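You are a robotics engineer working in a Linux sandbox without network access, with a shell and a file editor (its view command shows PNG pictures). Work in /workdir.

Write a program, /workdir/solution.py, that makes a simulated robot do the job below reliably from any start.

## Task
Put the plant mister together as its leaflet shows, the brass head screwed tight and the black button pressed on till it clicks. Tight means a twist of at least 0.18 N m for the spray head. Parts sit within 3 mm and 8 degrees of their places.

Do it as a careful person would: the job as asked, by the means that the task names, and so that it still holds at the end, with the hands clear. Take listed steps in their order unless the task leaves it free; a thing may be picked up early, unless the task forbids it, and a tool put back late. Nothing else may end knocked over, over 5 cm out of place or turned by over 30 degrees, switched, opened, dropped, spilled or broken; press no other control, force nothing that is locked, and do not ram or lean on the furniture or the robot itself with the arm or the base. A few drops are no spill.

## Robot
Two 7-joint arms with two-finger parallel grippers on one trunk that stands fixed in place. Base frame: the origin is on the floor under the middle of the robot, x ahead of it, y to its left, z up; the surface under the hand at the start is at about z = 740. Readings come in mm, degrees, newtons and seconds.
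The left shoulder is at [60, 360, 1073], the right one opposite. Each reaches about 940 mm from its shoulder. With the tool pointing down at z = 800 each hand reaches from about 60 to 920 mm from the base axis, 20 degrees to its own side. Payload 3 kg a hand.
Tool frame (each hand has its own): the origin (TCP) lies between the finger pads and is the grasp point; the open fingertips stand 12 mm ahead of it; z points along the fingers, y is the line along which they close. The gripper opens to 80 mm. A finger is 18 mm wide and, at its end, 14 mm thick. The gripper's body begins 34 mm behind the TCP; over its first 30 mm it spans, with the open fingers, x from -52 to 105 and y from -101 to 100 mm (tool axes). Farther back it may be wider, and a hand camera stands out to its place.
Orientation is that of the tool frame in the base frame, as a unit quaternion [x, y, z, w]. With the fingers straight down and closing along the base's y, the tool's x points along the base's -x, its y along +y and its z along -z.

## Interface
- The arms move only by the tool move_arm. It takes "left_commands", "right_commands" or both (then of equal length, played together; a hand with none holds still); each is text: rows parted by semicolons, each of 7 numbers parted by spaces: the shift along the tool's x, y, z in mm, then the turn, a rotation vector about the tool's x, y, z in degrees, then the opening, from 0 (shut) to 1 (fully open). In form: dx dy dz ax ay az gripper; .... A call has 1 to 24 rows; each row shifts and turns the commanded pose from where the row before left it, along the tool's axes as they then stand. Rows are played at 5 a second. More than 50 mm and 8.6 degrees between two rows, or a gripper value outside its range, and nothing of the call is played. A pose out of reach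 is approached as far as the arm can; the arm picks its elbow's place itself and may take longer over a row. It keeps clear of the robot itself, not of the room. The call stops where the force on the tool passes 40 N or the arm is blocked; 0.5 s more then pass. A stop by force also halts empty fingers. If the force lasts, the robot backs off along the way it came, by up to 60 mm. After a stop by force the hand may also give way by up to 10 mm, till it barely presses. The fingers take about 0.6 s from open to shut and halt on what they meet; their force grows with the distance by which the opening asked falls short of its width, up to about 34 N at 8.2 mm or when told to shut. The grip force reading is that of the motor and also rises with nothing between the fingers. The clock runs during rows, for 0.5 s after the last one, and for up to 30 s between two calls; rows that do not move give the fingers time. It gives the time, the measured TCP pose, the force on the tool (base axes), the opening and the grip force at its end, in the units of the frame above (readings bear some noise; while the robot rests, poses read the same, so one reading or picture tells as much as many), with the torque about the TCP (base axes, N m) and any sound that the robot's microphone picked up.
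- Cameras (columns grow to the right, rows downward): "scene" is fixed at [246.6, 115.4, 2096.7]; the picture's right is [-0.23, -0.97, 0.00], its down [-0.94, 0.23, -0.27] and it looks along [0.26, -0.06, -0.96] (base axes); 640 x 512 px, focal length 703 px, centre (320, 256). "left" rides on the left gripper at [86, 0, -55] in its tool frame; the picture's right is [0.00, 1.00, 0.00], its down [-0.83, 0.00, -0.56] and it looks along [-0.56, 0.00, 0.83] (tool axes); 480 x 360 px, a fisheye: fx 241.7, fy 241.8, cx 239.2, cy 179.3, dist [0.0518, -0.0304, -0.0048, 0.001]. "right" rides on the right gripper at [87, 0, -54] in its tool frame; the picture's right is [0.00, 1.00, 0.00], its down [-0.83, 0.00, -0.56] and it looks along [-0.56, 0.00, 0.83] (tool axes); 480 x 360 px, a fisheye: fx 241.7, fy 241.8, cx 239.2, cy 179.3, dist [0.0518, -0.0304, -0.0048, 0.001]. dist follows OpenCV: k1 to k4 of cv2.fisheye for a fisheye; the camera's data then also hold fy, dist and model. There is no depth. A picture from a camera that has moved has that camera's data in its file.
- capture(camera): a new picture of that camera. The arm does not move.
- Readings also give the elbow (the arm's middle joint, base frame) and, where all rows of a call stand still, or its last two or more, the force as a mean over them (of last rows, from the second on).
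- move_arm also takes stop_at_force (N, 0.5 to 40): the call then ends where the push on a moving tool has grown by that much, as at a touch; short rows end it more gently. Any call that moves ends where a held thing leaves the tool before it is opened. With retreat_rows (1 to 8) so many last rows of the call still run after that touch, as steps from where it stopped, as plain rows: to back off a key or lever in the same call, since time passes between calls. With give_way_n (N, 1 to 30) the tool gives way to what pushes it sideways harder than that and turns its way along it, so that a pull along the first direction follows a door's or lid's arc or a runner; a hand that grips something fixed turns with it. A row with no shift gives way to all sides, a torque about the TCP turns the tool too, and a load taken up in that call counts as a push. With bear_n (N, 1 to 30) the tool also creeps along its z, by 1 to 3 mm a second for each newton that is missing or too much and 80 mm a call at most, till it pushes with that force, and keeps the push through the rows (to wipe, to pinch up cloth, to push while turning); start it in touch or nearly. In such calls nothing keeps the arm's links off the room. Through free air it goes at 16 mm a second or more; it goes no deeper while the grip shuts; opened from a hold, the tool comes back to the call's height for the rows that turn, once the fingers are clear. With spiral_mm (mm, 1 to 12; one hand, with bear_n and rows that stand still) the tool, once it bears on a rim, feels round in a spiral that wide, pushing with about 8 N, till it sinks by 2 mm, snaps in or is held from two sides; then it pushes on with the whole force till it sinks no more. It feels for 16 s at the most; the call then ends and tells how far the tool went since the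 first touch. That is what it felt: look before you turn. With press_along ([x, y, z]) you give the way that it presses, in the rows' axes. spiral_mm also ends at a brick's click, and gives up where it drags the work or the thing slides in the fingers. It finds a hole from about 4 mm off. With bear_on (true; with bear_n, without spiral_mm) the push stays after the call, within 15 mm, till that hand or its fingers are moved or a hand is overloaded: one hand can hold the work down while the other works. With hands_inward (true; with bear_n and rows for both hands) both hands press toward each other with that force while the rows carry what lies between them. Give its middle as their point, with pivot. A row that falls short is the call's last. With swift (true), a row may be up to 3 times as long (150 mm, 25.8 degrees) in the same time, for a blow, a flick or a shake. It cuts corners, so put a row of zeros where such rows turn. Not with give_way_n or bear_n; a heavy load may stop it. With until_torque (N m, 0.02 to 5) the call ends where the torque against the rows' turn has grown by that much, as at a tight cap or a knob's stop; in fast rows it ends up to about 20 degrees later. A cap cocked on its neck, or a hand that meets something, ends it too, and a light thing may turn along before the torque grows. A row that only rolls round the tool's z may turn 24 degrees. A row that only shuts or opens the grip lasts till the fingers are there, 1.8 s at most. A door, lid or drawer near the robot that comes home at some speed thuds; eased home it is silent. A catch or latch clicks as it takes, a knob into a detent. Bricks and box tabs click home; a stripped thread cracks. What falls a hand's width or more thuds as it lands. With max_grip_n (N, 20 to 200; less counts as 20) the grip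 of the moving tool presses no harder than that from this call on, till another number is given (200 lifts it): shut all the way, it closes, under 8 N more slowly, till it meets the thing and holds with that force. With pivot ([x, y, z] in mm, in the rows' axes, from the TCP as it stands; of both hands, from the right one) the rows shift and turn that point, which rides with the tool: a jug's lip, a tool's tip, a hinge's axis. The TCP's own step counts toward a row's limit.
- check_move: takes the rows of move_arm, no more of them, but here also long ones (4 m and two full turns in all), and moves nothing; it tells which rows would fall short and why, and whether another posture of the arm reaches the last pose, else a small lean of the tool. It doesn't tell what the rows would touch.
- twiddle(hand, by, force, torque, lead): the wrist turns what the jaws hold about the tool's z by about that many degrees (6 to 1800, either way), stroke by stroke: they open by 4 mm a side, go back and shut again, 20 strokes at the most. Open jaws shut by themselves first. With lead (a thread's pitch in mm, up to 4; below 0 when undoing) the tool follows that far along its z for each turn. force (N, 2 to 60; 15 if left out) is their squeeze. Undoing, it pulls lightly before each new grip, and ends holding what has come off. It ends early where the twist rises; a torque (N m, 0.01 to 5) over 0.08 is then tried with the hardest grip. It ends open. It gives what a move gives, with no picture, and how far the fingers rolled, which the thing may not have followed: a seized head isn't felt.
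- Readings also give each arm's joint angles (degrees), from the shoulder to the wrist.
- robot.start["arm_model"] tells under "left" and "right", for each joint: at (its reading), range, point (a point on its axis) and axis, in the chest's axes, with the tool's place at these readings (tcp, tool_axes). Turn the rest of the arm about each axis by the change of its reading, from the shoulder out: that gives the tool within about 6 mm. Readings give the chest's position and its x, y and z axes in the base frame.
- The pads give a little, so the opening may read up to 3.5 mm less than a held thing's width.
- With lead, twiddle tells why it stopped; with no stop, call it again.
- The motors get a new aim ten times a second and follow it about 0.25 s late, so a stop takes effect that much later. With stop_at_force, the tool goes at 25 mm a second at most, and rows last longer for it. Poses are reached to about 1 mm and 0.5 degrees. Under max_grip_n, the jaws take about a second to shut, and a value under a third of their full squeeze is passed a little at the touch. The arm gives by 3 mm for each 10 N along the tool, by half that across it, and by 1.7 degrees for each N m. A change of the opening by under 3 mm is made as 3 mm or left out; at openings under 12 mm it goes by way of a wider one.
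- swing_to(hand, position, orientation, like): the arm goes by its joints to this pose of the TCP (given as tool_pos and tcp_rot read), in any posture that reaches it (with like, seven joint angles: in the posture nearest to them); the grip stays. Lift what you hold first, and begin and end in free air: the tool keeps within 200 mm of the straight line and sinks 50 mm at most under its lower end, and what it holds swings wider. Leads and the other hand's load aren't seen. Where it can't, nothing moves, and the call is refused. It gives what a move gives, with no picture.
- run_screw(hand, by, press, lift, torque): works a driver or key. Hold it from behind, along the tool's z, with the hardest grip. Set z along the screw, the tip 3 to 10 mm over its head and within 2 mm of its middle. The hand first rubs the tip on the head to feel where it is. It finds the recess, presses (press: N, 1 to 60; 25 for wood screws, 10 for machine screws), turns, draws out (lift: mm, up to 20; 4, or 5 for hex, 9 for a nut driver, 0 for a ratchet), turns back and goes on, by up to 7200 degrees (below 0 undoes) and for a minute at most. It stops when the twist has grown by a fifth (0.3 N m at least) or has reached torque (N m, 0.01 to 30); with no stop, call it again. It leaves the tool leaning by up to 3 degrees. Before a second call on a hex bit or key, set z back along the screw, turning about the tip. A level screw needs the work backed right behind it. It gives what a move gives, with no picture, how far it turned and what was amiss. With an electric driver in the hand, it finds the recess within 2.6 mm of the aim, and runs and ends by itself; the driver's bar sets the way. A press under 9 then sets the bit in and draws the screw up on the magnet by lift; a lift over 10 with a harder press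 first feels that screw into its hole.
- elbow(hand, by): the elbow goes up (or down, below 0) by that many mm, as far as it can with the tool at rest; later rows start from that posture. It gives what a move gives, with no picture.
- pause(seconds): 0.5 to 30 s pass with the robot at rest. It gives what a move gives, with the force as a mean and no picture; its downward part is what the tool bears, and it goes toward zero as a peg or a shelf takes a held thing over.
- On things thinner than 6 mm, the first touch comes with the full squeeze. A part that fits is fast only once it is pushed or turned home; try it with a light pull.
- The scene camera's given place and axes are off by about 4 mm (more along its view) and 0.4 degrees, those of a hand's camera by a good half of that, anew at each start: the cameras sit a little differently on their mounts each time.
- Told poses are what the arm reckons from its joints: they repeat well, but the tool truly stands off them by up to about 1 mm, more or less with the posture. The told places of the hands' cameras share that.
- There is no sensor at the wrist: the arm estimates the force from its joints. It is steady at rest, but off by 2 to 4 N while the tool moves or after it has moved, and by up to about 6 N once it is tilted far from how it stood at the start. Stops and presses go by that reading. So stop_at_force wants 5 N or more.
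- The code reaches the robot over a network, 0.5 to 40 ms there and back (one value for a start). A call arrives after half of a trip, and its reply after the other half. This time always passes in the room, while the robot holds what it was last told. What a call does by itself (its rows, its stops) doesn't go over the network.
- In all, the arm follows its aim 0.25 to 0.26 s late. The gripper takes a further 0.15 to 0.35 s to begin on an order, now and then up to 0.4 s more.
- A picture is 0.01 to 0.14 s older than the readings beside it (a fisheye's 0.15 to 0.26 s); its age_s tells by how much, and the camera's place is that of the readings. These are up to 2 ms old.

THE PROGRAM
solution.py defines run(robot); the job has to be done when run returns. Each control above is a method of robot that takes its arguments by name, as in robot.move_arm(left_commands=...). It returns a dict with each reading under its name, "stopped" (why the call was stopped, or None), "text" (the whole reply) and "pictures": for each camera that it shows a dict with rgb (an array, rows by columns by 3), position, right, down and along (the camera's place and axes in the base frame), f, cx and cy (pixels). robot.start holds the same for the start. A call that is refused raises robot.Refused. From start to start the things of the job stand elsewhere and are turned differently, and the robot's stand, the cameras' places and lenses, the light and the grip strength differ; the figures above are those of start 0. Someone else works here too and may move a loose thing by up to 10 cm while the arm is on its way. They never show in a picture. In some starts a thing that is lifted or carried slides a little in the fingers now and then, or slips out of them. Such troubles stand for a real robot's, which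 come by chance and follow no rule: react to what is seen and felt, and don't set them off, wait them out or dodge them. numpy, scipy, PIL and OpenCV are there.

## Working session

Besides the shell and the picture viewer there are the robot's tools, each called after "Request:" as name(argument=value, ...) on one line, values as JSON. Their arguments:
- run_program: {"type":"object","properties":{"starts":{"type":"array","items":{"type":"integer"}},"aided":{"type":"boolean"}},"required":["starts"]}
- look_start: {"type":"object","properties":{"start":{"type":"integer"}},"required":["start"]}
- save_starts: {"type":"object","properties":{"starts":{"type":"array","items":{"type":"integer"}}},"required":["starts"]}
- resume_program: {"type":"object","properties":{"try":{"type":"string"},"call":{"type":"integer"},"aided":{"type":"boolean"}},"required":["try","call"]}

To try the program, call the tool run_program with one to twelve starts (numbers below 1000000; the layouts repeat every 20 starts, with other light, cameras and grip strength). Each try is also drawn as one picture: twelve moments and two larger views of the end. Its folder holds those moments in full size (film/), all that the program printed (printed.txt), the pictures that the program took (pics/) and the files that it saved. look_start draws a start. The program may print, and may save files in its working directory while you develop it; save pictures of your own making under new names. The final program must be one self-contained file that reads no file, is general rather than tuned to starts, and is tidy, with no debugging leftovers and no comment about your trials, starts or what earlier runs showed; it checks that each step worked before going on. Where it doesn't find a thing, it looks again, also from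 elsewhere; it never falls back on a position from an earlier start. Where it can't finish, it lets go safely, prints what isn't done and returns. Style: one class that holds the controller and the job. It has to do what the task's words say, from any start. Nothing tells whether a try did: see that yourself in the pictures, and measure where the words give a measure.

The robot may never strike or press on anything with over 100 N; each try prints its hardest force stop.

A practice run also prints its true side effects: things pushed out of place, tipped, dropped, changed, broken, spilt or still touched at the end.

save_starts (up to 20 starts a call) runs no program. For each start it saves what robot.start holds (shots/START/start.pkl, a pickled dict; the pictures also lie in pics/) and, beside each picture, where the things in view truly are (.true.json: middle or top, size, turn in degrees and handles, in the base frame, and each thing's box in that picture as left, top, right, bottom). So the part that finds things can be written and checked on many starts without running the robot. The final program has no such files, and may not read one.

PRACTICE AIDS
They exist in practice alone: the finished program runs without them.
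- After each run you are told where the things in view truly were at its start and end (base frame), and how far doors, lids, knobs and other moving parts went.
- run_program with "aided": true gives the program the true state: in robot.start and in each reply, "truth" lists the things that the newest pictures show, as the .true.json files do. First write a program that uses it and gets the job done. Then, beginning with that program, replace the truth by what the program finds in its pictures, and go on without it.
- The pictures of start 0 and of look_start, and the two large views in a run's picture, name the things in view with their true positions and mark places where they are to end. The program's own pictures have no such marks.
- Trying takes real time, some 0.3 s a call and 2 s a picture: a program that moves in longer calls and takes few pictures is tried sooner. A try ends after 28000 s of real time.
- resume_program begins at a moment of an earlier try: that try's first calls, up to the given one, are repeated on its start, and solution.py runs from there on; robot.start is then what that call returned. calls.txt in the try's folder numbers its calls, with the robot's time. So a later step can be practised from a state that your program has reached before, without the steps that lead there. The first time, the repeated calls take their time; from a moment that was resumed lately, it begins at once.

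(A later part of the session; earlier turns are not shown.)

```bash
cd /workdir; ls; ls dev runs; sed -n 1,330p dev/main.py
```

```text
dev
mkdev.sh
mkres.sh
pics
runs
shots
solution.py
start0
dev:
base.py
calib0.py
calib1.py
calib2.py
cam.py
col.py
data.py
gal.py
kin.py
lg.py
main.py
main_026.py
main_028.py
mont.py
pics.py
prep.py
see.py
summ.py
t1.py
t10.py
t11.py
t12.py
t2.py
t3.py
t4.py
t5.py
t6.py
t7.py
t8.py
t9.py
tail.py
v1.py

runs:
002_start4
003_start0
004_start0
005_start0
006_start0
007_start0
008_start0
009_start0
010_start0
011_start0
012_start0
013_start0
014_start0
014_start2
015_start0
016_start0
017_start1
017_start3
017_start4
017_start5
017_start6
017_start7
018_start10
018_start11
018_start12
018_start13
018_start14
018_start15
018_start16
018_start17
018_start18
018_start19
018_start8
018_start9
019_start10
019_start14
019_start4
020_start5
021_start0
021_start8
022_start0
022_start8
023_start0
024_start1
024_start10
024_start11
024_start2
024_start3
024_start4
024_start5
024_start6
024_start7
024_start9
025_start6
026_start12
026_start13
026_start14
026_start15
026_start16
026_start17
026_start18
026_start19
027_start19
027_start26
027_start32
027_start34
027_start39
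027_start55
028_start0
028_start1
028_start11
028_start12
028_start3
028_start5
028_start6
028_start8
"""Puts the plant mister together: barrel, spring and plunger go into the bottle, then the head and the button on it.

The parts are solids of revolution. They are found by fitting their outlines to the hand cameras' pictures.
Lengths are in mm and angles in degrees. A hand's orientation is a yaw about the vertical and a lean about the line
along which it closes; with both at zero it points down, its camera toward the robot.
"""
from types import SimpleNamespace

import cv2
import numpy as np
from scipy import ndimage
from scipy.spatial import cKDTree
from scipy.spatial.transform import Rotation

TABLE = 740.0
UP = np.array([0.0, 0.0, 1.0])
STILL = [0] * 6
GREEN, BRASS, GREY, BLACK, HOLE = range(5)
NOTHING = 255

# profile: (height, radius) from the part's base up. grip, width: where and how wide the fingers hold it.
# rest, release, seat: the height of its base over the table as it is laid out, as it is let go and when it is home.
PARTS = {
    'bottle': SimpleNamespace(tint=GREEN, bore=0, grip=108, width=28, rest=0, release=0, seat=0,
                              profile=[(0, 27), (3, 29), (68, 29), (84, 25), (97, 14), (115, 14)]),
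    'barrel': SimpleNamespace(tint=GREY, bore=7, grip=123, width=18.5, rest=6, release=10, seat=10,
                              profile=[(0, 3), (51, 3), (56, 9.6), (106, 9.6), (106, 14), (108.5, 14), (108.5, 9.5),
                                       (123, 9.5)]),
    'spring': SimpleNamespace(tint=GREY, bore=0, grip=32, width=11, rest=32, release=113, seat=78,
                              profile=[(0, 6), (30, 6)]),
    'plunger': SimpleNamespace(tint=BRASS, bore=0, grip=60, width=9, rest=22, release=110.5, seat=110,
                               profile=[(0, 4.7), (60.3, 4.7), (62, 3.9)]),
    'head': SimpleNamespace(tint=BRASS, bore=5.2, grip=20, width=36.5, rest=0, release=120, seat=112,
                            profile=[(0, 18.6), (13.5, 18.6), (13.5, 17.2), (29, 14), (32, 12.6)]),
    'button': SimpleNamespace(tint=BLACK, bore=0, grip=13.5, width=24, rest=0, release=162, seat=164,
                              profile=[(0, 12), (12.5, 12.4), (14, 8), (15, 0)]),
}
RACKED = ('barrel', 'spring', 'plunger')
RACK_PITCH, RACK_SIZE = 50, (150, 60, 42)
NOZZLE_HEIGHT, NOZZLE_REACH = 23, 40.5
NECK_TOP, HEAD_DOWN, THREAD_TURN = 115, 105, 1300
CROWN_GRIP = 139.5
TIGHT, FIRM = 0.28, 0.5  # N m: the twist that is accepted, and the one that is aimed at

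SHOULDER = {'left': np.array([60.0, 360.0, TABLE]), 'right': np.array([60.0, -360.0, TABLE])}
PARK = {'left': np.array([380.0, 480.0, 1050.0]), 'right': np.array([380.0, -480.0, 1050.0])}
REACH, TRAVEL = 745, 1010
HOLD_LEAN, HOLD_HEIGHT = -62, 73
HOLD_POSTURE = [10, 10, 20, 135, 140, 30, -165]
PARK_POSTURE = [-10, -35, 0, 155, 0, 60, -10]
# Boxes as ranges of the tool's x, y and z; a finger's y counts outward from its pad.
FINGER = [((-9, 9), (0, 14), (-12, 12)), ((-12, 12), (0, 28), (-35, -12))]
BODY = [((-22, 22), (-101, 101), (-110, -35)), ((-52, -30), (-15, 15), (-80, -45)), ((75, 110), (-15, 15), (-85, -47)),
        ((22, 75), (-15, 15), (-100, -70)), ((-45, 45), (-45, 45), (-200, -110))]


def lattice(*ranges):
    return np.stack(np.meshgrid(*ranges, indexing='ij'), -1)


CELL = 4
GRID = lattice(np.arange(300.0, 1000, CELL), np.arange(-520.0, 480, CELL), [TABLE])[:, :, 0]


def unit(angle):
    angle = np.radians(angle)
    return np.stack([np.cos(angle), np.sin(angle), 0 * angle], -1)


def bearing(vector):
    return np.degrees(np.arctan2(vector[1], vector[0]))


def apart(a, b):
    """Level distance."""
    return np.linalg.norm((a - b)[..., :2], axis=-1)


def raised(point, height):
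    """The point of the same vertical at this height over the table."""
    return np.array([point[0], point[1], TABLE + height])


def wrap(angle, period=360):
    return (angle + period / 2) % period - period / 2


def ramp(value, low, high):
    return np.clip((value - low) / (high - low), 0, 1)


def tool_axes(yaw, lean=0.0):
    return Rotation.from_euler('ZY', [yaw, 180 + lean], degrees=True).as_matrix()


def hand_points(tcp, yaw, lean, width):
    """Points that fill the hand at this pose."""
    def fill(boxes):
        return np.vstack([lattice(*[np.linspace(a, b, (b - a) // 14 + 2) for a, b in box]).reshape(-1, 3)
                          for box in boxes])
    finger = fill(FINGER) + [0, width / 2, 0]
    return tcp + np.vstack([finger, finger * [1, -1, 1], fill(BODY)]) @ tool_axes(yaw, lean).T


def caution(room):
    """Options that make a move slow and end it at a touch, where there is little room for the hand."""
    return {'stop_at_force': 10} if room < 12 else {}


def climb(score, start, spread, rounds):
    """Maximises a batch score by a random search that narrows round by round."""
    rng = np.random.default_rng(0)
    best, spread = np.array(start, float), np.array(spread, float)
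    for count in [800] + [150] * rounds:
        trials = best + rng.uniform(-1, 1, (count, len(best))) * spread
        trials[0] = best
        best, spread = trials[score(trials).argmax()], spread / 2
    return best


def fisheye(picture, eye):
    u, _, v = np.linalg.svd([picture['right'], picture['down'], picture['along']])
    return SimpleNamespace(rgb=picture['rgb'], eye=np.array(eye), axes=u @ v,
                           lens=[*picture['dist'][::-1], 1], focal=np.array([picture['f'], picture['fy']]),
                           centre=np.array([picture['cx'], picture['cy']]))


def project(view, points):
    local = (points - view.eye) @ view.axes.T
    radius = np.hypot(local[..., 0], local[..., 1]) + 1e-9
    angle = np.arctan2(radius, local[..., 2])
    return local[..., :2] * (angle * np.polyval(view.lens, angle ** 2) / radius)[..., None] * view.focal + view.centre


def sample(image, pixels):
    rows = pixels.reshape(-1, pixels.shape[-2], 2).astype(np.float32)
    return cv2.remap(image, rows, None, cv2.INTER_LINEAR).reshape(pixels.shape[:-1] + image.shape[2:])


def calibrate(picture, tcp, axes, width):
    """A camera's place on its hand, by the seams between pads and fingers, and its colour of the table."""
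    view = fisheye(picture, picture['position'])
    grey = cv2.GaussianBlur(view.rgb.mean(2).astype(np.float32), (0, 0), 0.7)
    corner = np.array([10.0, width / 2 + 8.8, -5.8])
    seam = corner + [step for d in range(2, 16, 2) for step in ((0, 0, d), (-d, 0, 0))]
    seam = np.vstack([seam, seam * [1, -1, 1]])
    outward = np.sign(seam) * [0, 1, 0]

    def step(offsets, gap):
        finger, pad = (sample(grey, project(view, tcp + (seam + d * outward - offsets[:, None]) @ axes.T))
                       for d in (gap, -gap))
        return (finger - pad).mean(1)
    rough = climb(lambda offsets: step(offsets, 2.0), [0, 0, 0], [9, 9, 9], 4)
    offset = climb(lambda offsets: step(offsets, 0.5), rough, [2, 2, 2], 6)
    wood = sample(view.rgb, project(view, GRID[45:105:2, 80:170:2].reshape(-1, 3)))
    unclipped = wood[:, 0] <= max(250, np.percentile(wood[:, 0], 20))
    return SimpleNamespace(mount=axes.T @ (view.eye - tcp) + offset, wood=np.median(wood[unclipped], 0))


def make_view(picture, camera, tcp, axes, width, held):
    """A picture with its layers: how much each pixel has of each tint, of bare wood, and whether the hand hides it."""
    view = fisheye(picture, tcp + axes @ camera.mount)
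    smooth = cv2.GaussianBlur(view.rgb.astype(np.float32), (0, 0), 0.7)
    view.colour = np.log((smooth + 8) / (camera.wood + 8)).astype(np.float32)
    red, light, blue = view.colour.transpose(2, 0, 1)
    red = np.where(view.rgb[..., 0] > 250, np.maximum(red, light), red)
    green, blue = light - red, blue - (red + light) / 2
    plain = ramp(green, 0.36, 0.24)
    view.tints = {GREEN: ramp(green, 0.1, 0.35), BRASS: ramp(blue, -0.1, -0.55), GREY: plain * ramp(blue, 0.05, 0.2),
                  BLACK: plain * ramp(blue, -0.4, -0.2) * ramp(light, -0.25, -0.85), HOLE: ramp(light, -0.1, -1.5)}
    view.wood = ramp(abs(green), 0.13, 0.09) * ramp(abs(blue + 0.03), 0.18, 0.13)
    boxes = [lattice((-11, 11), side * (width / 2 + np.array(ys)), zs) for side in (1, -1)
             for ys, zs in (((0, 17), (-12, 13)), ((5, 30), (-24, 0)), ((12, 42), (-36, -16)))]
    boxes += [lattice((-20, 26), (y, y + 20), (-36, -35)) for y in range(-100, 100, 20)]
    hand = [(tcp + box.reshape(-1, 3) @ axes.T, GREY) for box in boxes]
    rows, columns = np.indices(light.shape)
    lit = np.hypot(columns - view.centre[0], rows - view.centre[1]) < 1.03 * view.focal[0]
    view.open = ndimage.binary_erosion(lit & (paint(view, hand + held)[0] == NOTHING), iterations=3).astype(np.float32)
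    return view


def slices(name, base, bore=True):
    """A part as thin convex pieces, each with its tint."""
    part = PARTS[name]
    circle = unit(np.arange(0, 360, 12))
    steps = np.array(part.profile, float)
    pieces = []
    for low, high in zip(steps, steps[1:]):
        levels = np.linspace(low, high, int(high[0] - low[0]) // 4 + 2)
        rings = [base + height * UP + radius * circle for height, radius in levels]
        pieces += [(np.vstack(pair), part.tint) for pair in zip(rings, rings[1:])]
    if part.bore and bore:
        pieces.append((base + (steps[-1, 0] + 0.1) * UP + part.bore * circle, HOLE))
    return pieces


def paint(view, pieces, scale=1):
    """Draws the pieces' tints from far to near; also gives each piece's hull."""
    canvas = np.full(np.array(view.rgb.shape[:2]) * scale, NOTHING, np.uint8)
    hulls = []
    for points, tint in sorted(pieces, key=lambda piece: -np.linalg.norm(piece[0].mean(0) - view.eye)):
        pixels = project(view, points)
        order = cv2.convexHull(pixels.astype(np.float32), returnPoints=False)[:, 0]
        cv2.fillConvexPoly(canvas, np.round(pixels[order] * scale * 16).astype(np.int32), tint, shift=4)
        hulls.append((points[order], pixels[order], tint))
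    return canvas, hulls


def outline(view, pieces, floor):
    """The visible edges above a height over the table, weighted so that all their directions count alike."""
    canvas, hulls = paint(view, pieces, 4)
    points = np.vstack([(corners + np.roll(corners, -1, 0)) / 2 for corners, _, _ in hulls])
    sides = np.vstack([np.roll(pixels, -1, 0) - pixels for _, pixels, _ in hulls])
    tints = np.concatenate([[tint] * len(pixels) for _, pixels, tint in hulls])
    lengths = np.linalg.norm(sides, axis=1) + 1e-9
    normals = sides[:, ::-1] * [1, -1] / lengths[:, None]
    inner, outer = (sample(canvas, 4 * (project(view, points) + d * normals)) for d in (-0.6, 0.6))
    keep = (inner == tints) & (outer != tints) & (outer != HOLE) & (points[:, 2] > TABLE + floor - 1)
    sectors = (tints * 8 + np.round(np.arctan2(*normals.T) * 4 / np.pi).astype(int) % 8)[keep]
    weights = lengths[keep] / (np.bincount(sectors, lengths[keep])[sectors] + 4)
    return SimpleNamespace(view=view, points=points[keep], normals=normals[keep], tints=tints[keep], weights=weights)


def contrast(edges, shifts, gaps, sharp=False):
    """For each shift of the outlines, how well the pictures show each edge's tint on its inner side alone."""
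    found = seen = 0
    for edge in edges:
        pixels = project(edge.view, edge.points + shifts[:, None])
        steps = np.zeros(pixels.shape[:2])
        for gap in gaps:
            inner, outer = pixels - gap * edge.normals, pixels + gap * edge.normals
            for tint in set(edge.tints):
                layer, own = edge.view.tints[tint], edge.tints == tint
                steps[:, own] += sample(layer, inner[:, own]) - sample(layer, outer[:, own])
            if sharp:
                change = sample(edge.view.colour, inner) - sample(edge.view.colour, outer)
                steps += np.minimum(np.linalg.norm(change, axis=-1), 1)
        weights = edge.weights * sample(edge.view.open, pixels)
        found, seen = found + (steps * weights).sum(1) / len(gaps), seen + weights.sum(1)
    return found / np.maximum(seen, sum(edge.weights.sum() for edge in edges) / 2)


def fit(views, model, base, spread, floor=0):
    """Shifts a model, a function from a base to pieces, onto the pictures. Gives the base and a score up to 1."""
    for gaps, rounds, sharp in (((2, 5), 2, False), ((0.8, 1.6), 4, True)):
        edges = [edge for edge in (outline(view, model(base), floor) for view in views) if len(edge.points)]
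        if not edges:
            return base, 0.0
        shift = climb(lambda shifts: contrast(edges, shifts, gaps, sharp), [0, 0, 0], spread, rounds)
        base, spread = base + shift, np.minimum(spread, 3)
    return base, contrast(edges, shift[None], (2, 3))[0]


def fit_part(views, name, base, spread, floor=0):
    return fit(views, lambda at: slices(name, at), base, spread, floor)


def vote(views, points, layer):
    """The mean of layer(view, pixels) at these points, over the views that show them."""
    found = seen = 0
    for view in views:
        pixels = project(view, points)
        visible = sample(view.open, pixels)
        found, seen = found + visible * layer(view, pixels), seen + visible
    return found / np.maximum(seen, min(2, len(views)))


def search(views, name, height, floor, region):
    """The likeliest places of an upright part in a region of the table, as (base, score)."""
    part = PARTS[name]
    heights, radii = np.array(part.profile).T
    evidence = 0
    for level in np.linspace(max(floor - height, 0), heights[-1], 5)[1:]:
        axis = GRID + (height + level) * UP

        def stands_out(view, pixels):
            across = np.cross(axis - view.eye, UP)
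            across *= (np.interp(level, heights, radii) + 7) / (np.linalg.norm(across, axis=-1, keepdims=True) + 1e-6)
            beside = [sample(view.tints[part.tint], project(view, axis + side * across)) for side in (1, -1)]
            return sample(view.tints[part.tint], pixels) - np.maximum(*beside)
        evidence += vote(views, axis, stands_out) / 4
    evidence = ndimage.gaussian_filter(evidence, 0.6) * region
    peaks = (evidence == ndimage.maximum_filter(evidence, 9)) & (evidence > 0.1)
    bases = GRID[peaks][np.argsort(-evidence[peaks])[:5]] + height * UP
    return [fit_part(views, name, base, (10, 10, 0), floor) for base in bases]


def find_nozzle(views, base, brass, expected=None):
    """The direction in which brass sticks out of the head; `brass` are the pieces that may hide it."""
    angles = np.arange(0, 360, 2.0)
    points = base + NOZZLE_HEIGHT * UP + np.arange(24, NOZZLE_REACH - 1, 1.5)[:, None, None] * unit(angles)
    score = 0 if expected is None else -abs(wrap(angles - expected)) / 90
    for view in views:
        clear = view.open * ndimage.binary_erosion(paint(view, brass)[0] == NOTHING, iterations=2)
        score = score + sample(clear * (2 * view.tints[BRASS] - 0.8), project(view, points)).sum(0)
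    return angles[ndimage.gaussian_filter1d(score, 2, mode='wrap').argmax()]


def chart(views):
    """Where the table is bare, and how high the leaflet and other people's things stand on it."""
    wood = vote(views, GRID, lambda view, pixels: sample(view.wood, pixels))
    paper = vote(views, GRID, lambda view, pixels: sample(view.tints[GREY] * (1 - view.tints[BLACK]), pixels))
    paper = ndimage.binary_opening((paper > 0.6) & (GRID[..., 0] > 600), np.ones((3, 12)))
    leaflet = np.minimum(np.cumsum(np.maximum.accumulate(paper), 0) * CELL * 3.0, 270)
    copper = vote(views, GRID, lambda view, pixels: sample(cv2.dilate(view.tints[BRASS], np.ones((9, 9))), pixels))
    return SimpleNamespace(wood=wood, leaflet=leaflet, copper=copper > 0.6)


class Mister:
    """The controller and the job. A step that goes wrong raises RuntimeError and is tried again after a fresh look."""

    def __init__(self, robot):
        self.robot = robot
        self.readings = dict(robot.start)
        self.opening = dict.fromkeys(SHOULDER, 1.0)
        self.yaw = dict.fromkeys(SHOULDER, 0.0)
        self.cameras = {hand: calibrate(robot.start['pictures'][hand], self.tcp(hand), self.axes(hand),
                                        self.width(hand)) for hand in SHOULDER}
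        self.at = {}  # the base of the bottle, and of each part that is not on it yet
        self.stack = {'bottle': 0.0}  # the parts put together so far, with their heights
        self.nozzle = 0.0
        self.turned = 0.0
        self.rack = self.table = self.clutter = None
        self.held = self.hold = None

    # Moving

    def call(self, control, **arguments):
        try:
            reply = control(**arguments)
```

```bash
cd /workdir; sed -n 330,640p dev/main.py
```

```text
            reply = control(**arguments)
        except self.robot.Refused as refusal:
            raise RuntimeError(f'a move was refused: {refusal}') from refusal
        self.readings.update(reply)
        return reply

    def tcp(self, hand):
        return np.array(self.readings[hand + '_tool_pos'], float)

    def axes(self, hand):
        return Rotation.from_quat(self.readings[hand + '_tcp_rot']).as_matrix()

    def width(self, hand):
        return self.readings[hand + '_width']

    def angles(self, hand):
        """The yaw, unwound to follow the wrist, and the lean."""
        axes = self.axes(hand)
        yaw = self.yaw[hand] + wrap(bearing(axes[:, 1]) - 90 - self.yaw[hand])
        return np.array([yaw, np.degrees(np.arctan2(axes[2, 0], -axes[2, 2]))])

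    def play(self, hand, rows, **options):
        text = '; '.join(' '.join(f'{value:.3f}' for value in [*row, self.opening[hand]]) for row in rows)
        reply = self.call(self.robot.move_arm, **{hand + '_commands': text}, **options)
        self.yaw[hand] = self.angles(hand)[0]
        return reply

    def glide(self, hand, to, yaw=None, lean=None, step=40, **options):
        """Goes straight toward a pose and gives the last reply, also where it was stopped."""
        start, axes, first = self.tcp(hand), self.axes(hand), self.angles(hand)
        last = np.array([first[0] if yaw is None else yaw, first[1] if lean is None else lean])
        count = int(max(np.linalg.norm(to - start) / step, np.linalg.norm(last - first) / 8)) + 1
        rows = []
        for angles in np.linspace(first, last, count + 1)[1:]:
            turn = Rotation.from_matrix(axes.T @ tool_axes(*angles))
            rows.append([*(axes.T @ (to - start) / count), *turn.as_rotvec(degrees=True)])
            axes = tool_axes(*angles)
        for index in range(0, count, 20):
            reply = self.play(hand, rows[index:index + 20], **options)
            if reply['stopped']:
                break
        return reply

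    def move(self, hand, to, yaw=None, lean=None, within=2.0, **options):
        """Goes straight to a pose, and makes up for what it fell short."""
        for _ in range(2):
            stopped = self.glide(hand, to, yaw, lean, **options)['stopped']
            if stopped:
                raise RuntimeError(f'the {hand} hand was stopped: {stopped}')
            miss = np.linalg.norm(self.tcp(hand) - to)
            if miss < within:
                return
        if miss > 4:
            raise RuntimeError(f'the {hand} hand fell {miss:.0f} mm short')

    def roll(self, hand, by):
        """Turns the hand clockwise about its own axis, in calls that keep the yaw unambiguous."""
        calls = int(abs(by) / 170) + 1
        rows = int(abs(by) / calls / 15) + 1
        for _ in range(calls):
            stopped = self.play(hand, [[0, 0, 0, 0, 0, by / calls / rows]] * rows)['stopped']
            if stopped:
                raise RuntimeError(f'the {hand} hand was stopped: {stopped}')

    def jaws(self, hand, width):
        self.opening[hand] = min(width / 80, 1.0)
        return self.play(hand, [STILL])[hand + '_width']

    def travel(self, hand, to, yaw, lean=0.0):
        """Goes up, across over everything on the table, and down."""
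        if self.tcp(hand)[2] < TRAVEL - 5:
            self.move(hand, raised(self.tcp(hand), TRAVEL - TABLE))
        self.move(hand, raised(to, max(to[2], TRAVEL) - TABLE), yaw, lean)
        if to[2] < TRAVEL:
            self.move(hand, to, yaw, lean)

    def park(self, hand):
        if np.linalg.norm(self.tcp(hand) - PARK[hand]) > 10:
            self.travel(hand, PARK[hand], 0.0)

    def make_room(self, hand):
        self.park('left' if hand == 'right' else 'right')

    def swing(self, hand, to, yaw, lean, posture):
        orientation = Rotation.from_matrix(tool_axes(yaw, lean)).as_quat()
        self.call(self.robot.swing_to, hand=hand, position=to.tolist(), orientation=orientation.tolist(), like=posture)
        self.yaw[hand] = yaw

    # Looking

    def look(self, hand):
        self.call(self.robot.pause, seconds=0.5)
        picture = self.call(self.robot.capture, camera=hand)['pictures'][hand]
        held = []
        if self.held and self.held.hand == hand:
            held = slices(self.held.name, self.tcp(hand) + self.axes(hand) @ self.held.offset)
        return make_view(picture, self.cameras[hand], self.tcp(hand), self.axes(hand), self.width(hand), held)

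    def assembly(self, base):
        """The pieces of the bottle and of all that shows on it."""
        cover = self.stack['head'] + PARTS['head'].profile[-1][0] if 'head' in self.stack else NECK_TOP
        return [(points, tint) for name, height in self.stack.items()
                for points, tint in slices(name, base + height * UP, bore='head' not in self.stack)
                if name not in RACKED or points[-1, 2] > base[2] + cover]

    def pump(self, base):
        """The assembly without the bottle, whose clear wall has a less exact outline."""
        return [piece for piece in self.assembly(base) if piece[1] != GREEN]

    def floor(self, name):
        """The height below which the rack hides a part."""
        return RACK_SIZE[2] + 4 if name in RACKED and self.at[name][2] > TABLE + 3 else 0

    def track(self, views, name, spread=15):
        """Corrects the place of a part, the bottle with its load included. False where it is not there any more."""
        if name == 'bottle':
            base, score = fit(views, self.assembly, self.at[name], (spread, spread, 0))
        else:
            base, score = fit_part(views, name, self.at[name], (spread, spread, 0), self.floor(name))
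        if score < 0.3:
            return False
        self.at[name] = base
        if name == 'head':
            self.nozzle = find_nozzle(views, base, slices(name, base), self.nozzle)
        elif name == 'bottle' and 'head' in self.stack:
            brass = [piece for piece in self.assembly(base) if piece[1] == BRASS]
            self.nozzle = find_nozzle(views, raised(base, self.stack['head']), brass, self.nozzle)
        return True

    def survey(self):
        """Finds all parts from above, from other places if need be."""
        views = []
        for near, far, side in ((560, 610, 170), (480, 660, 260), (640, 520, 90)):
            for hand, sign in (('left', 1), ('right', -1)):
                self.make_room(hand)
                for x, y, yaw in ((far, side, -10), (near, 20, 10)):
                    self.travel(hand, np.array([x, sign * y, 1040.0]), sign * yaw, 10)
                    views.append(self.look(hand))
            missing = self.identify(views)
            if not missing:
                return
        raise RuntimeError(f'the {missing} is nowhere to be seen upright')

    def identify(self, views):
        """Notes the table and the parts that the views show. Gives the name of a thing that they don't, if any."""
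        self.table = chart(views)
        region = (ndimage.uniform_filter(self.table.wood, 31) > 0.35) & (self.table.leaflet < 20)
        if self.rack is None:
            self.find_rack(views, region)
        if self.rack is None or not self.find(views, 'bottle', region):
            return 'bottle' if self.rack else 'rack'
        newest = list(self.stack)[-1]
        if not self.sits(views, newest):
            del self.stack[newest]
        self.at = {name: base for name, base in self.at.items() if name == 'bottle' or name not in self.stack}
        for name in PARTS:
            if name not in self.stack and not (self.held and self.held.name == name or self.find(views, name, region)):
                return name
        self.track(views, 'bottle' if 'head' in self.stack else 'head', 3)
        if self.clutter is None:
            self.clutter = self.table.copper & ~np.any([apart(GRID, base) < 120 for base in self.at.values()], 0)
        return None

    def find(self, views, name, region):
        if name in RACKED:
            slot = self.rack.centre + (RACKED.index(name) - 1) * RACK_PITCH * unit(self.rack.yaw)
            places = [fit_part(views, name, raised(slot, PARTS[name].rest), (8, 8, 0), RACK_SIZE[2] + 4)]
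        else:
            places = search(views, name, 0, 0, region)
        base, score = max(places, key=lambda place: place[1], default=(None, 0))
        if score < {'barrel': 0.2, 'button': 0.7}.get(name, 0.4):
            return False
        self.at[name] = base
        return True

    def find_rack(self, views, region):
        """The rack is where a barrel, a spring and a plunger stand in a row."""
        floor = RACK_SIZE[2] + 4
        barrels, plungers = (search(views, name, PARTS[name].rest, floor, region) for name in ('barrel', 'plunger'))
        best = 1.1
        for barrel, barrel_score in barrels:
            for plunger, plunger_score in plungers:
                if abs(apart(barrel, plunger) - 2 * RACK_PITCH) < 12:
                    middle = raised((barrel + plunger) / 2, PARTS['spring'].rest)
                    spring, spring_score = fit_part(views, 'spring', middle, (6, 6, 0), floor)
                    if barrel_score + plunger_score + spring_score > best:
                        best = barrel_score + plunger_score + spring_score
                        self.rack = SimpleNamespace(centre=spring, yaw=bearing(plunger - barrel))

    def sits(self, views, name):
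        """Whether a part shows at its place on the bottle; at another height it would seem to be off the axis."""
        if name in ('bottle', 'spring'):
            return True
        floor = self.top(name) + 1 if name in RACKED else 0
        base, score = fit_part(views, name, raised(self.at['bottle'], self.stack[name]), (12, 12, 0), floor)
        return score > 0.25 and apart(base, self.at['bottle']) < 7

    def top(self, but=None):
        """The height of the assembly."""
        return max(height + PARTS[name].profile[-1][0] for name, height in self.stack.items() if name != but)

    # Planning

    def obstacles(self, *without):
        """Gives a function that tells the clearance of points from everything on the table but these parts."""
        tops = np.maximum(self.table.leaflet, 160.0 * self.clutter)
        along, across = ((GRID - self.rack.centre) @ unit(self.rack.yaw + turn) for turn in (0, 90))
        tops[(abs(along) < RACK_SIZE[0] / 2 + 2) & (abs(across) < RACK_SIZE[1] / 2 + 2)] = RACK_SIZE[2]
        for name in set(self.at) - set(without):
            for points, _ in self.assembly(self.at[name]) if name == 'bottle' else slices(name, self.at[name]):
                inside = apart(GRID, self.at[name]) < apart(points, self.at[name]).max() + 2
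                tops[inside] = np.maximum(tops[inside], points[:, 2].max() - TABLE)
        rows, columns, levels = np.nonzero(tops[..., None] > np.arange(0, 270, CELL))
        tree = cKDTree(GRID[rows, columns] + (levels[:, None] + 1) * CELL * UP)
        return lambda points: min(tree.query(points, distance_upper_bound=30)[0].min(), 30)

    def choose_hand(self, *places):
        return min(SHOULDER, key=lambda hand: max(apart(place, SHOULDER[hand]) for place in places))

    def choose_grip(self, hand, name):
        """The grip with the most room for the hand; the head's nozzle passes between the fingers or points at one."""
        part, clearance = PARTS[name], self.obstacles(name)
        heading = bearing(self.at[name] - SHOULDER[hand])
        grips = []
        for yaw in heading + np.arange(-100, 101, 4.0):
            skew = abs(wrap(self.nozzle - yaw, 180)) if name == 'head' else 0
            extra = NOZZLE_REACH - part.width / 2 if skew >= 88 else 0
            if skew <= 40 or extra:
                grip = SimpleNamespace(yaw=yaw, width=part.width + extra, shift=extra / 2 * unit(self.nozzle))
                tcp = self.at[name] + part.grip * UP + grip.shift
                grip.room = clearance(hand_points(tcp, yaw, 0, min(grip.width + 26, 80)))
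                grip.worth = min(grip.room, 22) - (abs(yaw - heading / 2) + skew) / 20
                grips.append(grip)
        return max(grips, key=lambda grip: grip.worth)

    def choose_hold(self, base, clearance):
        """The heading from which the left hand has the most room to hold a bottle from the side, and that room."""
        options = []
        for offset in range(-50, -19, 5):
            heading = bearing(base - SHOULDER['left']) + offset
            room = min(clearance(hand_points(raised(base, HOLD_HEIGHT) - back * unit(heading), heading, HOLD_LEAN, 80))
                       for back in (7, 30, 55))
            options.append((min(room, 25) - abs(offset + 30) / 20, heading, room))
        return max(options)[1:]

    def workable(self, base, clearance, margin):
        """Whether both hands reach a bottle here, with room to turn the head and to hold the bottle."""
        if not all(470 < apart(base, shoulder) < REACH - margin for shoulder in SHOULDER.values()):
            return False
        ring = raised(base, CROWN_GRIP + 35) + 110 * unit(np.arange(0, 360, 10))
        return min(clearance(ring), self.choose_hold(base, clearance)[1]) > 12 + margin / 2

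    def free_spots(self, name):
        """Places on the bare table, the best first: away from other things, and near the part."""
        bare = ndimage.minimum_filter(ndimage.uniform_filter(self.table.wood, 15), 15) > 0.5
        bare |= apart(GRID, self.at[name]) < 60
        spots = GRID[::5, ::5][bare[::5, ::5]]
        spots = spots[(abs(spots[:, 0] - 600) <= 80) & (abs(spots[:, 1]) < 200)]
        others = [base for other, base in self.at.items() if other != name]
        others += [self.rack.centre + d * unit(self.rack.yaw) for d in (-65, 0, 65)]
        gaps = np.min([apart(spots, other) for other in others], 0)
        order = np.argsort(apart(spots, self.at[name]) / 5 - np.minimum(gaps, 140))
        return spots[order][gaps[order] > 85]

    # Handling

    def reach_for(self, hand, name):
        """Hovers over a part until two looks agree on its place. Gives the grip to take it with."""
        self.make_room(hand)
        for _ in range(6):
            grip, nozzle = self.choose_grip(hand, name), self.nozzle
            self.opening[hand] = min((grip.width + 26) / 80, 1.0)
            self.travel(hand, raised(self.at[name], TRAVEL - TABLE), grip.yaw)
            for height in (TRAVEL - TABLE, self.at[name][2] - TABLE + PARTS[name].grip + 45):
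                expected = self.at[name]
                self.move(hand, raised(expected + grip.shift, height), grip.yaw, 0, **caution(grip.room))
                if not self.track([self.look(hand)], name):
                    self.survey()
                    self.make_room(hand)
                    break
                if apart(self.at[name], expected) > 8 or abs(wrap(self.nozzle - nozzle)) > 8:
                    break
            else:
                return grip
        raise RuntimeError(f'the {name} does not stay in one place')

    def pick(self, hand, name):
        grip = self.reach_for(hand, name)
        base = self.at[name]
        tcp = base + PARTS[name].grip * UP + grip.shift
        self.move(hand, tcp + 20 * UP, grip.yaw, 0, within=0.8, **caution(grip.room))
        self.move(hand, tcp, grip.yaw, 0, step=10, stop_at_force=15)
        width = self.jaws(hand, 0)
        if abs(width - grip.width) > 4:
            raise RuntimeError(f'the fingers shut to {width:.0f} mm on the {name}')
        into_tool = self.axes(hand).T
        offset = into_tool @ (base + grip.shift - self.tcp(hand)) * [1, 0, 1] - into_tool @ grip.shift
        self.held = SimpleNamespace(name=name, hand=hand, offset=offset, width=width, origin=base, yaw=grip.yaw)

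    def holding(self):
        return self.held is not None and abs(self.width(self.held.hand) - self.held.width) < 5

    def grip_for(self, base, yaw):
        """Where the TCP has to be for the held part to be at this base."""
        return base - tool_axes(yaw) @ self.held.offset

    def carry(self, base, yaw):
        """Takes the held part to a base in the air, no higher on the way than the things there need."""
        hand, name = self.held.hand, self.held.name
        start, goal, clearance = self.tcp(hand), self.grip_for(base, yaw), self.obstacles(name)
        part = np.vstack([points for points, _ in slices(name, self.axes(hand) @ self.held.offset)])[::7]
```

```bash
cd /workdir; sed -n 640,1000p dev/main.py
```

```text
        part = np.vstack([points for points, _ in slices(name, self.axes(hand) @ self.held.offset)])[::7]
        way = np.linspace([*start[:2], self.yaw[hand]], [*goal[:2], yaw], 12)
        height = max(start[2], goal[2])
        while height < TRAVEL + 20 and min(
                clearance(np.vstack([hand_points([x, y, height], turn, 0, self.width(hand)), part + [x, y, height]]))
                for x, y, turn in way) < 15:
            height += 15
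        self.move(hand, raised(start, height - TABLE), step=25)
        self.move(hand, raised(goal, height - TABLE), yaw, 0, step=25)
        if height > goal[2]:
            self.move(hand, goal, yaw, 0, step=25)

    def let_go(self, rise):
        hand, name = self.held.hand, self.held.name
        self.jaws(hand, self.width(hand) + 20)
        self.held = None
        self.move(hand, self.tcp(hand) + rise * UP, lean=0, within=15)

    def set_down(self, base, yaw):
        name, hand = self.held.name, self.held.hand
        self.carry(base + (25 + self.floor(name)) * UP, yaw)
        self.glide(hand, self.grip_for(base, yaw) - UP, yaw, 0, step=5, stop_at_force=8)
        self.at[name] = base
        self.let_go(45)

    # The job

    def stand_bottle(self):
        """Moves the bottle where it can't be worked on as it stands."""
        clearance = self.obstacles('bottle', *RACKED, 'head')
        if self.workable(self.at['bottle'], clearance, 0):
            return
        spot = next((spot for spot in self.free_spots('bottle') if self.workable(spot, clearance, 15)), None)
        if spot is None:
            raise RuntimeError('there is no room to work on the bottle')
        hand = self.choose_hand(self.at['bottle'])
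        self.pick(hand, 'bottle')
        self.set_down(spot, self.yaw[hand] + bearing(spot - SHOULDER[hand]) - bearing(self.tcp(hand) - SHOULDER[hand]))
        if not self.track([self.look(hand)], 'bottle'):
            raise RuntimeError('the bottle does not stand where it was put')

    def aim(self):
        """Brings the held part over the bottle. Gives the point that it has to go to, and the hand's yaw."""
        hand, entry = self.held.hand, self.top()
        for _ in range(5):
            expected = self.at['bottle']
            yaw = bearing(expected - SHOULDER[hand]) / 2
            self.carry(raised(expected, entry + 22 + PARTS[self.held.name].profile[0][1]), yaw)
            view = self.look(hand)
            if not self.track([view], 'bottle'):
                self.survey()
                self.make_room(hand)
            elif apart(self.at['bottle'], expected) < 6:
                if 'barrel' in self.stack:
                    self.at['bottle'], _ = fit([view], self.pump, self.at['bottle'], (4, 4, 0), NECK_TOP + 1)
                return self.at['bottle'], yaw
        raise RuntimeError('the bottle does not stay in one place')

    def lower(self, target, yaw):
        """Lowers the held part onto the assembly; where it meets a rim, it tries again a little beside that."""
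        hand, name = self.held.hand, self.held.name
        part, entry = PARTS[name], self.top()
        for x, y in ((0, 0), (1.8, 0), (-1.8, 0), (0, 1.5), (0, -1.5), (3.5, 0), (-3.5, 0), (5, 0), (-5, 0)):
            point = target + tool_axes(yaw) @ [x, y, 0]
            self.move(hand, self.grip_for(raised(point, entry + 10), yaw), yaw, 0, within=0.6)
            reply = self.glide(hand, self.grip_for(raised(point, part.release), yaw), yaw, 0, step=5, stop_at_force=10)
            if not self.holding():
                raise RuntimeError(f'the {name} slipped out')
            height = self.tcp(hand)[2] - self.grip_for(raised(point, 0), yaw)[2]
            if name == 'button':
                if 'snap' in str(reply.get('heard')) or 'snap' in str(self.play(hand, [STILL] * 8, bear_n=20).get('heard')):
                    return
            elif height < part.release + 10:
                return
            self.move(hand, self.tcp(hand) + (entry + 10 - height) * UP, within=15)
        raise RuntimeError(f'the {name} does not go on')

    def fit_on(self, name):
        """Takes a part to the bottle, and makes sure that it sits there."""
        if name in self.stack:
            return
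        if name == 'barrel':
            self.stand_bottle()
        part, hand = PARTS[name], self.choose_hand(self.at[name], self.at['bottle'])
        self.pick(hand, name)
        gripped = self.yaw[hand]
        self.lower(*self.aim())
        self.stack[name] = part.seat
        del self.at[name]
        self.let_go(self.top() + 35 - part.release - part.grip)
        if name == 'head':
            self.nozzle += self.yaw[hand] - gripped
        if not self.sits([self.look(hand)], name):
            raise RuntimeError(f'the {name} does not seem to sit on the bottle')

    def over_head(self, yaw):
        """Hovers with the right hand over the assembly until it is seen to be right below."""
        self.opening['right'] = 0.75
        for _ in range(4):
            expected = self.at['bottle']
            if apart(self.tcp('right'), expected) > 30:
                self.travel('right', raised(expected, 190), yaw)
            elif abs(self.yaw['right'] - yaw) > 30:
                self.roll('right', self.yaw['right'] - yaw)
            self.move('right', raised(expected, 190), yaw, 0)
            if not self.track([self.look('right')], 'bottle'):
                raise RuntimeError('the bottle is not under the hand')
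            if apart(self.at['bottle'], expected) < 12:
                return
        raise RuntimeError('the bottle does not stay in one place')

    def grip_head(self, yaw, press):
        """Grips the head with the palm on the plunger, then goes deeper by `press` for the arm to bear down."""
        self.move('right', raised(self.at['bottle'], CROWN_GRIP), yaw, 0, step=15)
        self.play('right', [STILL] * 4, bear_n=6)
        width = self.jaws('right', 0)
        if not 25 < width < 39:
            raise RuntimeError(f'the fingers shut to {width:.0f} mm on the head')
        self.play('right', [[0, 0, press, 0, 0, 0]])

    def leave_head(self):
        self.jaws('right', 60)
        self.move('right', self.tcp('right') + 55 * UP, within=15)

    def run_down(self, goal):
        """Turns the head, pressed down, past the end of its thread until the nozzle points toward `goal`."""
        self.make_room('right')
        for _ in range(16):
            heading = bearing(self.at['bottle'] - SHOULDER['right'])
            expected = self.nozzle
            yaw = heading + 100 + wrap(expected - heading - 100, 180)
            self.over_head(yaw)
            lag = wrap(self.nozzle - expected)
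            self.turned -= lag
            left = max(THREAD_TURN - self.turned, 0)
            left += (self.nozzle - left - goal + 15) % 360 - 15
            if left < 15 and self.turned > THREAD_TURN - 15:
                return
            if abs(wrap(lag, 180)) > 20:
                continue
            self.grip_head(yaw, 2)
            self.roll('right', min(left, 180, yaw - heading + 105))
            self.turned += yaw - self.yaw['right']
            self.nozzle -= yaw - self.yaw['right']
            self.stack['head'] = np.interp(self.turned, (0, THREAD_TURN), (PARTS['head'].seat, HEAD_DOWN))
            self.leave_head()
        raise RuntimeError('the head does not follow the hand')

    def hold_bottle(self, heading):
        """Grips the bottle from the side with the left hand, its wrist turned over. Gives the head's height."""
        self.make_room('left')
        self.park('left')
        self.opening['left'] = 1.0
        base, forward = self.at['bottle'], unit(heading)
        outward = unit(bearing(base - SHOULDER['left']))
        stage = raised(SHOULDER['left'] + max(apart(base, SHOULDER['left']) - 30, 580) * outward, 350)
        self.swing('left', stage, heading, HOLD_LEAN, HOLD_POSTURE)
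        self.hold = SimpleNamespace(stage=stage, back=raised(base, HOLD_HEIGHT) - 55 * forward)
        self.move('left', self.hold.back + 140 * UP, heading, HOLD_LEAN)
        self.move('left', self.hold.back + 30 * UP, heading, HOLD_LEAN, step=20)
        view = self.look('left')
        seen, score = fit([view], self.assembly, base, (8, 8, 3))
        if score < 0.3 or apart(seen, base) > 8:
            raise RuntimeError('the bottle is not in front of the hand')
        self.move('left', self.hold.back, heading, HOLD_LEAN, step=15)
        self.move('left', raised(base, HOLD_HEIGHT) - 7 * forward, heading, HOLD_LEAN, step=15)
        width = self.jaws('left', 0)
        if abs(width - 56) > 5:
            raise RuntimeError(f'the fingers shut to {width:.0f} mm on the bottle')
        return fit_part([view], 'head', seen + HEAD_DOWN * UP, (1, 1, 10))[0][2] - seen[2]

    def release_bottle(self):
        self.jaws('left', 80)
        if self.tcp('left')[2] < self.hold.back[2] + 130:
            self.move('left', raised(self.hold.back, self.tcp('left')[2] - TABLE), step=15)
            self.move('left', self.hold.back + 140 * UP)
        self.move('left', self.hold.stage)
        self.swing('left', PARK['left'], 0.0, 0.0, PARK_POSTURE)
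        self.hold = None

    def torque(self, *rows):
        """Plays rows with the right hand. Gives the twist between the hands, as the mean of their readings."""
        reply = self.play('right', rows)
        if reply['stopped']:
            raise RuntimeError(f'the right hand was stopped: {reply["stopped"]}')
        return (reply['right_moment'][2] - reply['left_moment'][2]) / 2

    def twist(self):
        """Turns the head on the held bottle, and gives the highest torque that the hands felt.

        Where the pads slip, a finger comes to push the nozzle; the palm on the plunger keeps the head centred.
        """
        heading = bearing(self.at['bottle'] - SHOULDER['right'])
        self.over_head(heading + 60 + wrap(self.nozzle + 138 - heading - 60))
        yaw = self.yaw['right'] + wrap(self.nozzle + 138 - self.yaw['right'])
        slack = np.mean([self.torque(STILL) for _ in range(3)])
        self.grip_head(yaw, 6)
        felt = twist = 0.0
        for _ in range(13):
            before, felt = felt, self.torque([0, 0, 0, 0, 0, 3], STILL, STILL) - slack
            twist = max(twist, (before + felt) / 2)
            if twist > FIRM:
                break
        self.nozzle -= min(yaw - self.yaw['right'], 8 if twist > TIGHT else 36)
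        self.leave_head()
        return twist

    def screw(self):
        heading, _ = self.choose_hold(self.at['bottle'], self.obstacles('bottle'))
        self.run_down(heading + 55)
        height = self.hold_bottle(heading)
        twist = self.twist()
        self.park('right')
        self.release_bottle()
        if twist < TIGHT or height > HEAD_DOWN + 3.5:
            self.turned = THREAD_TURN - 180
            raise RuntimeError(f'the head is {height - HEAD_DOWN:.0f} mm over its seat and took {twist:.2f} N m')

    def clear_hands(self):
        """Lets go of everything, where it is safe, and takes the hands away."""
        if self.holding():
            self.set_down(self.held.origin, self.held.yaw)
        self.held = None
        for hand in ('right', 'left'):
            if hand == 'left' and self.hold:
                self.release_bottle()
            self.jaws(hand, max(self.width(hand) + 10, 30) if self.tcp(hand)[2] < TRAVEL - 5 else 80)
            self.park(hand)

    def attempt(self, step, *arguments):
        for tries_left in range(4, -1, -1):
            try:
                return step(*arguments)
            except RuntimeError as trouble:
                if not tries_left:
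                    raise
                print(f'Trying again: {trouble}.')
                self.clear_hands()
                self.survey()

    def run(self):
        steps = [(f'the {name} put in', self.fit_on, name) for name in RACKED]
        steps += [('the head put on', self.fit_on, 'head'), ('the head screwed tight', self.screw),
                  ('the button clicked on', self.fit_on, 'button')]
        try:
            self.survey()
            while steps:
                self.attempt(*steps[0][1:])
                steps.pop(0)
            print('The mister is put together.')
        except RuntimeError as trouble:
            print(f'Stopped: {trouble}. Not done: {", ".join(step[0] for step in steps)}.')
        try:
            self.clear_hands()
        except RuntimeError as trouble:
            print(f'The hands are not clear: {trouble}.')


def run(robot):
    Mister(robot).run()
```

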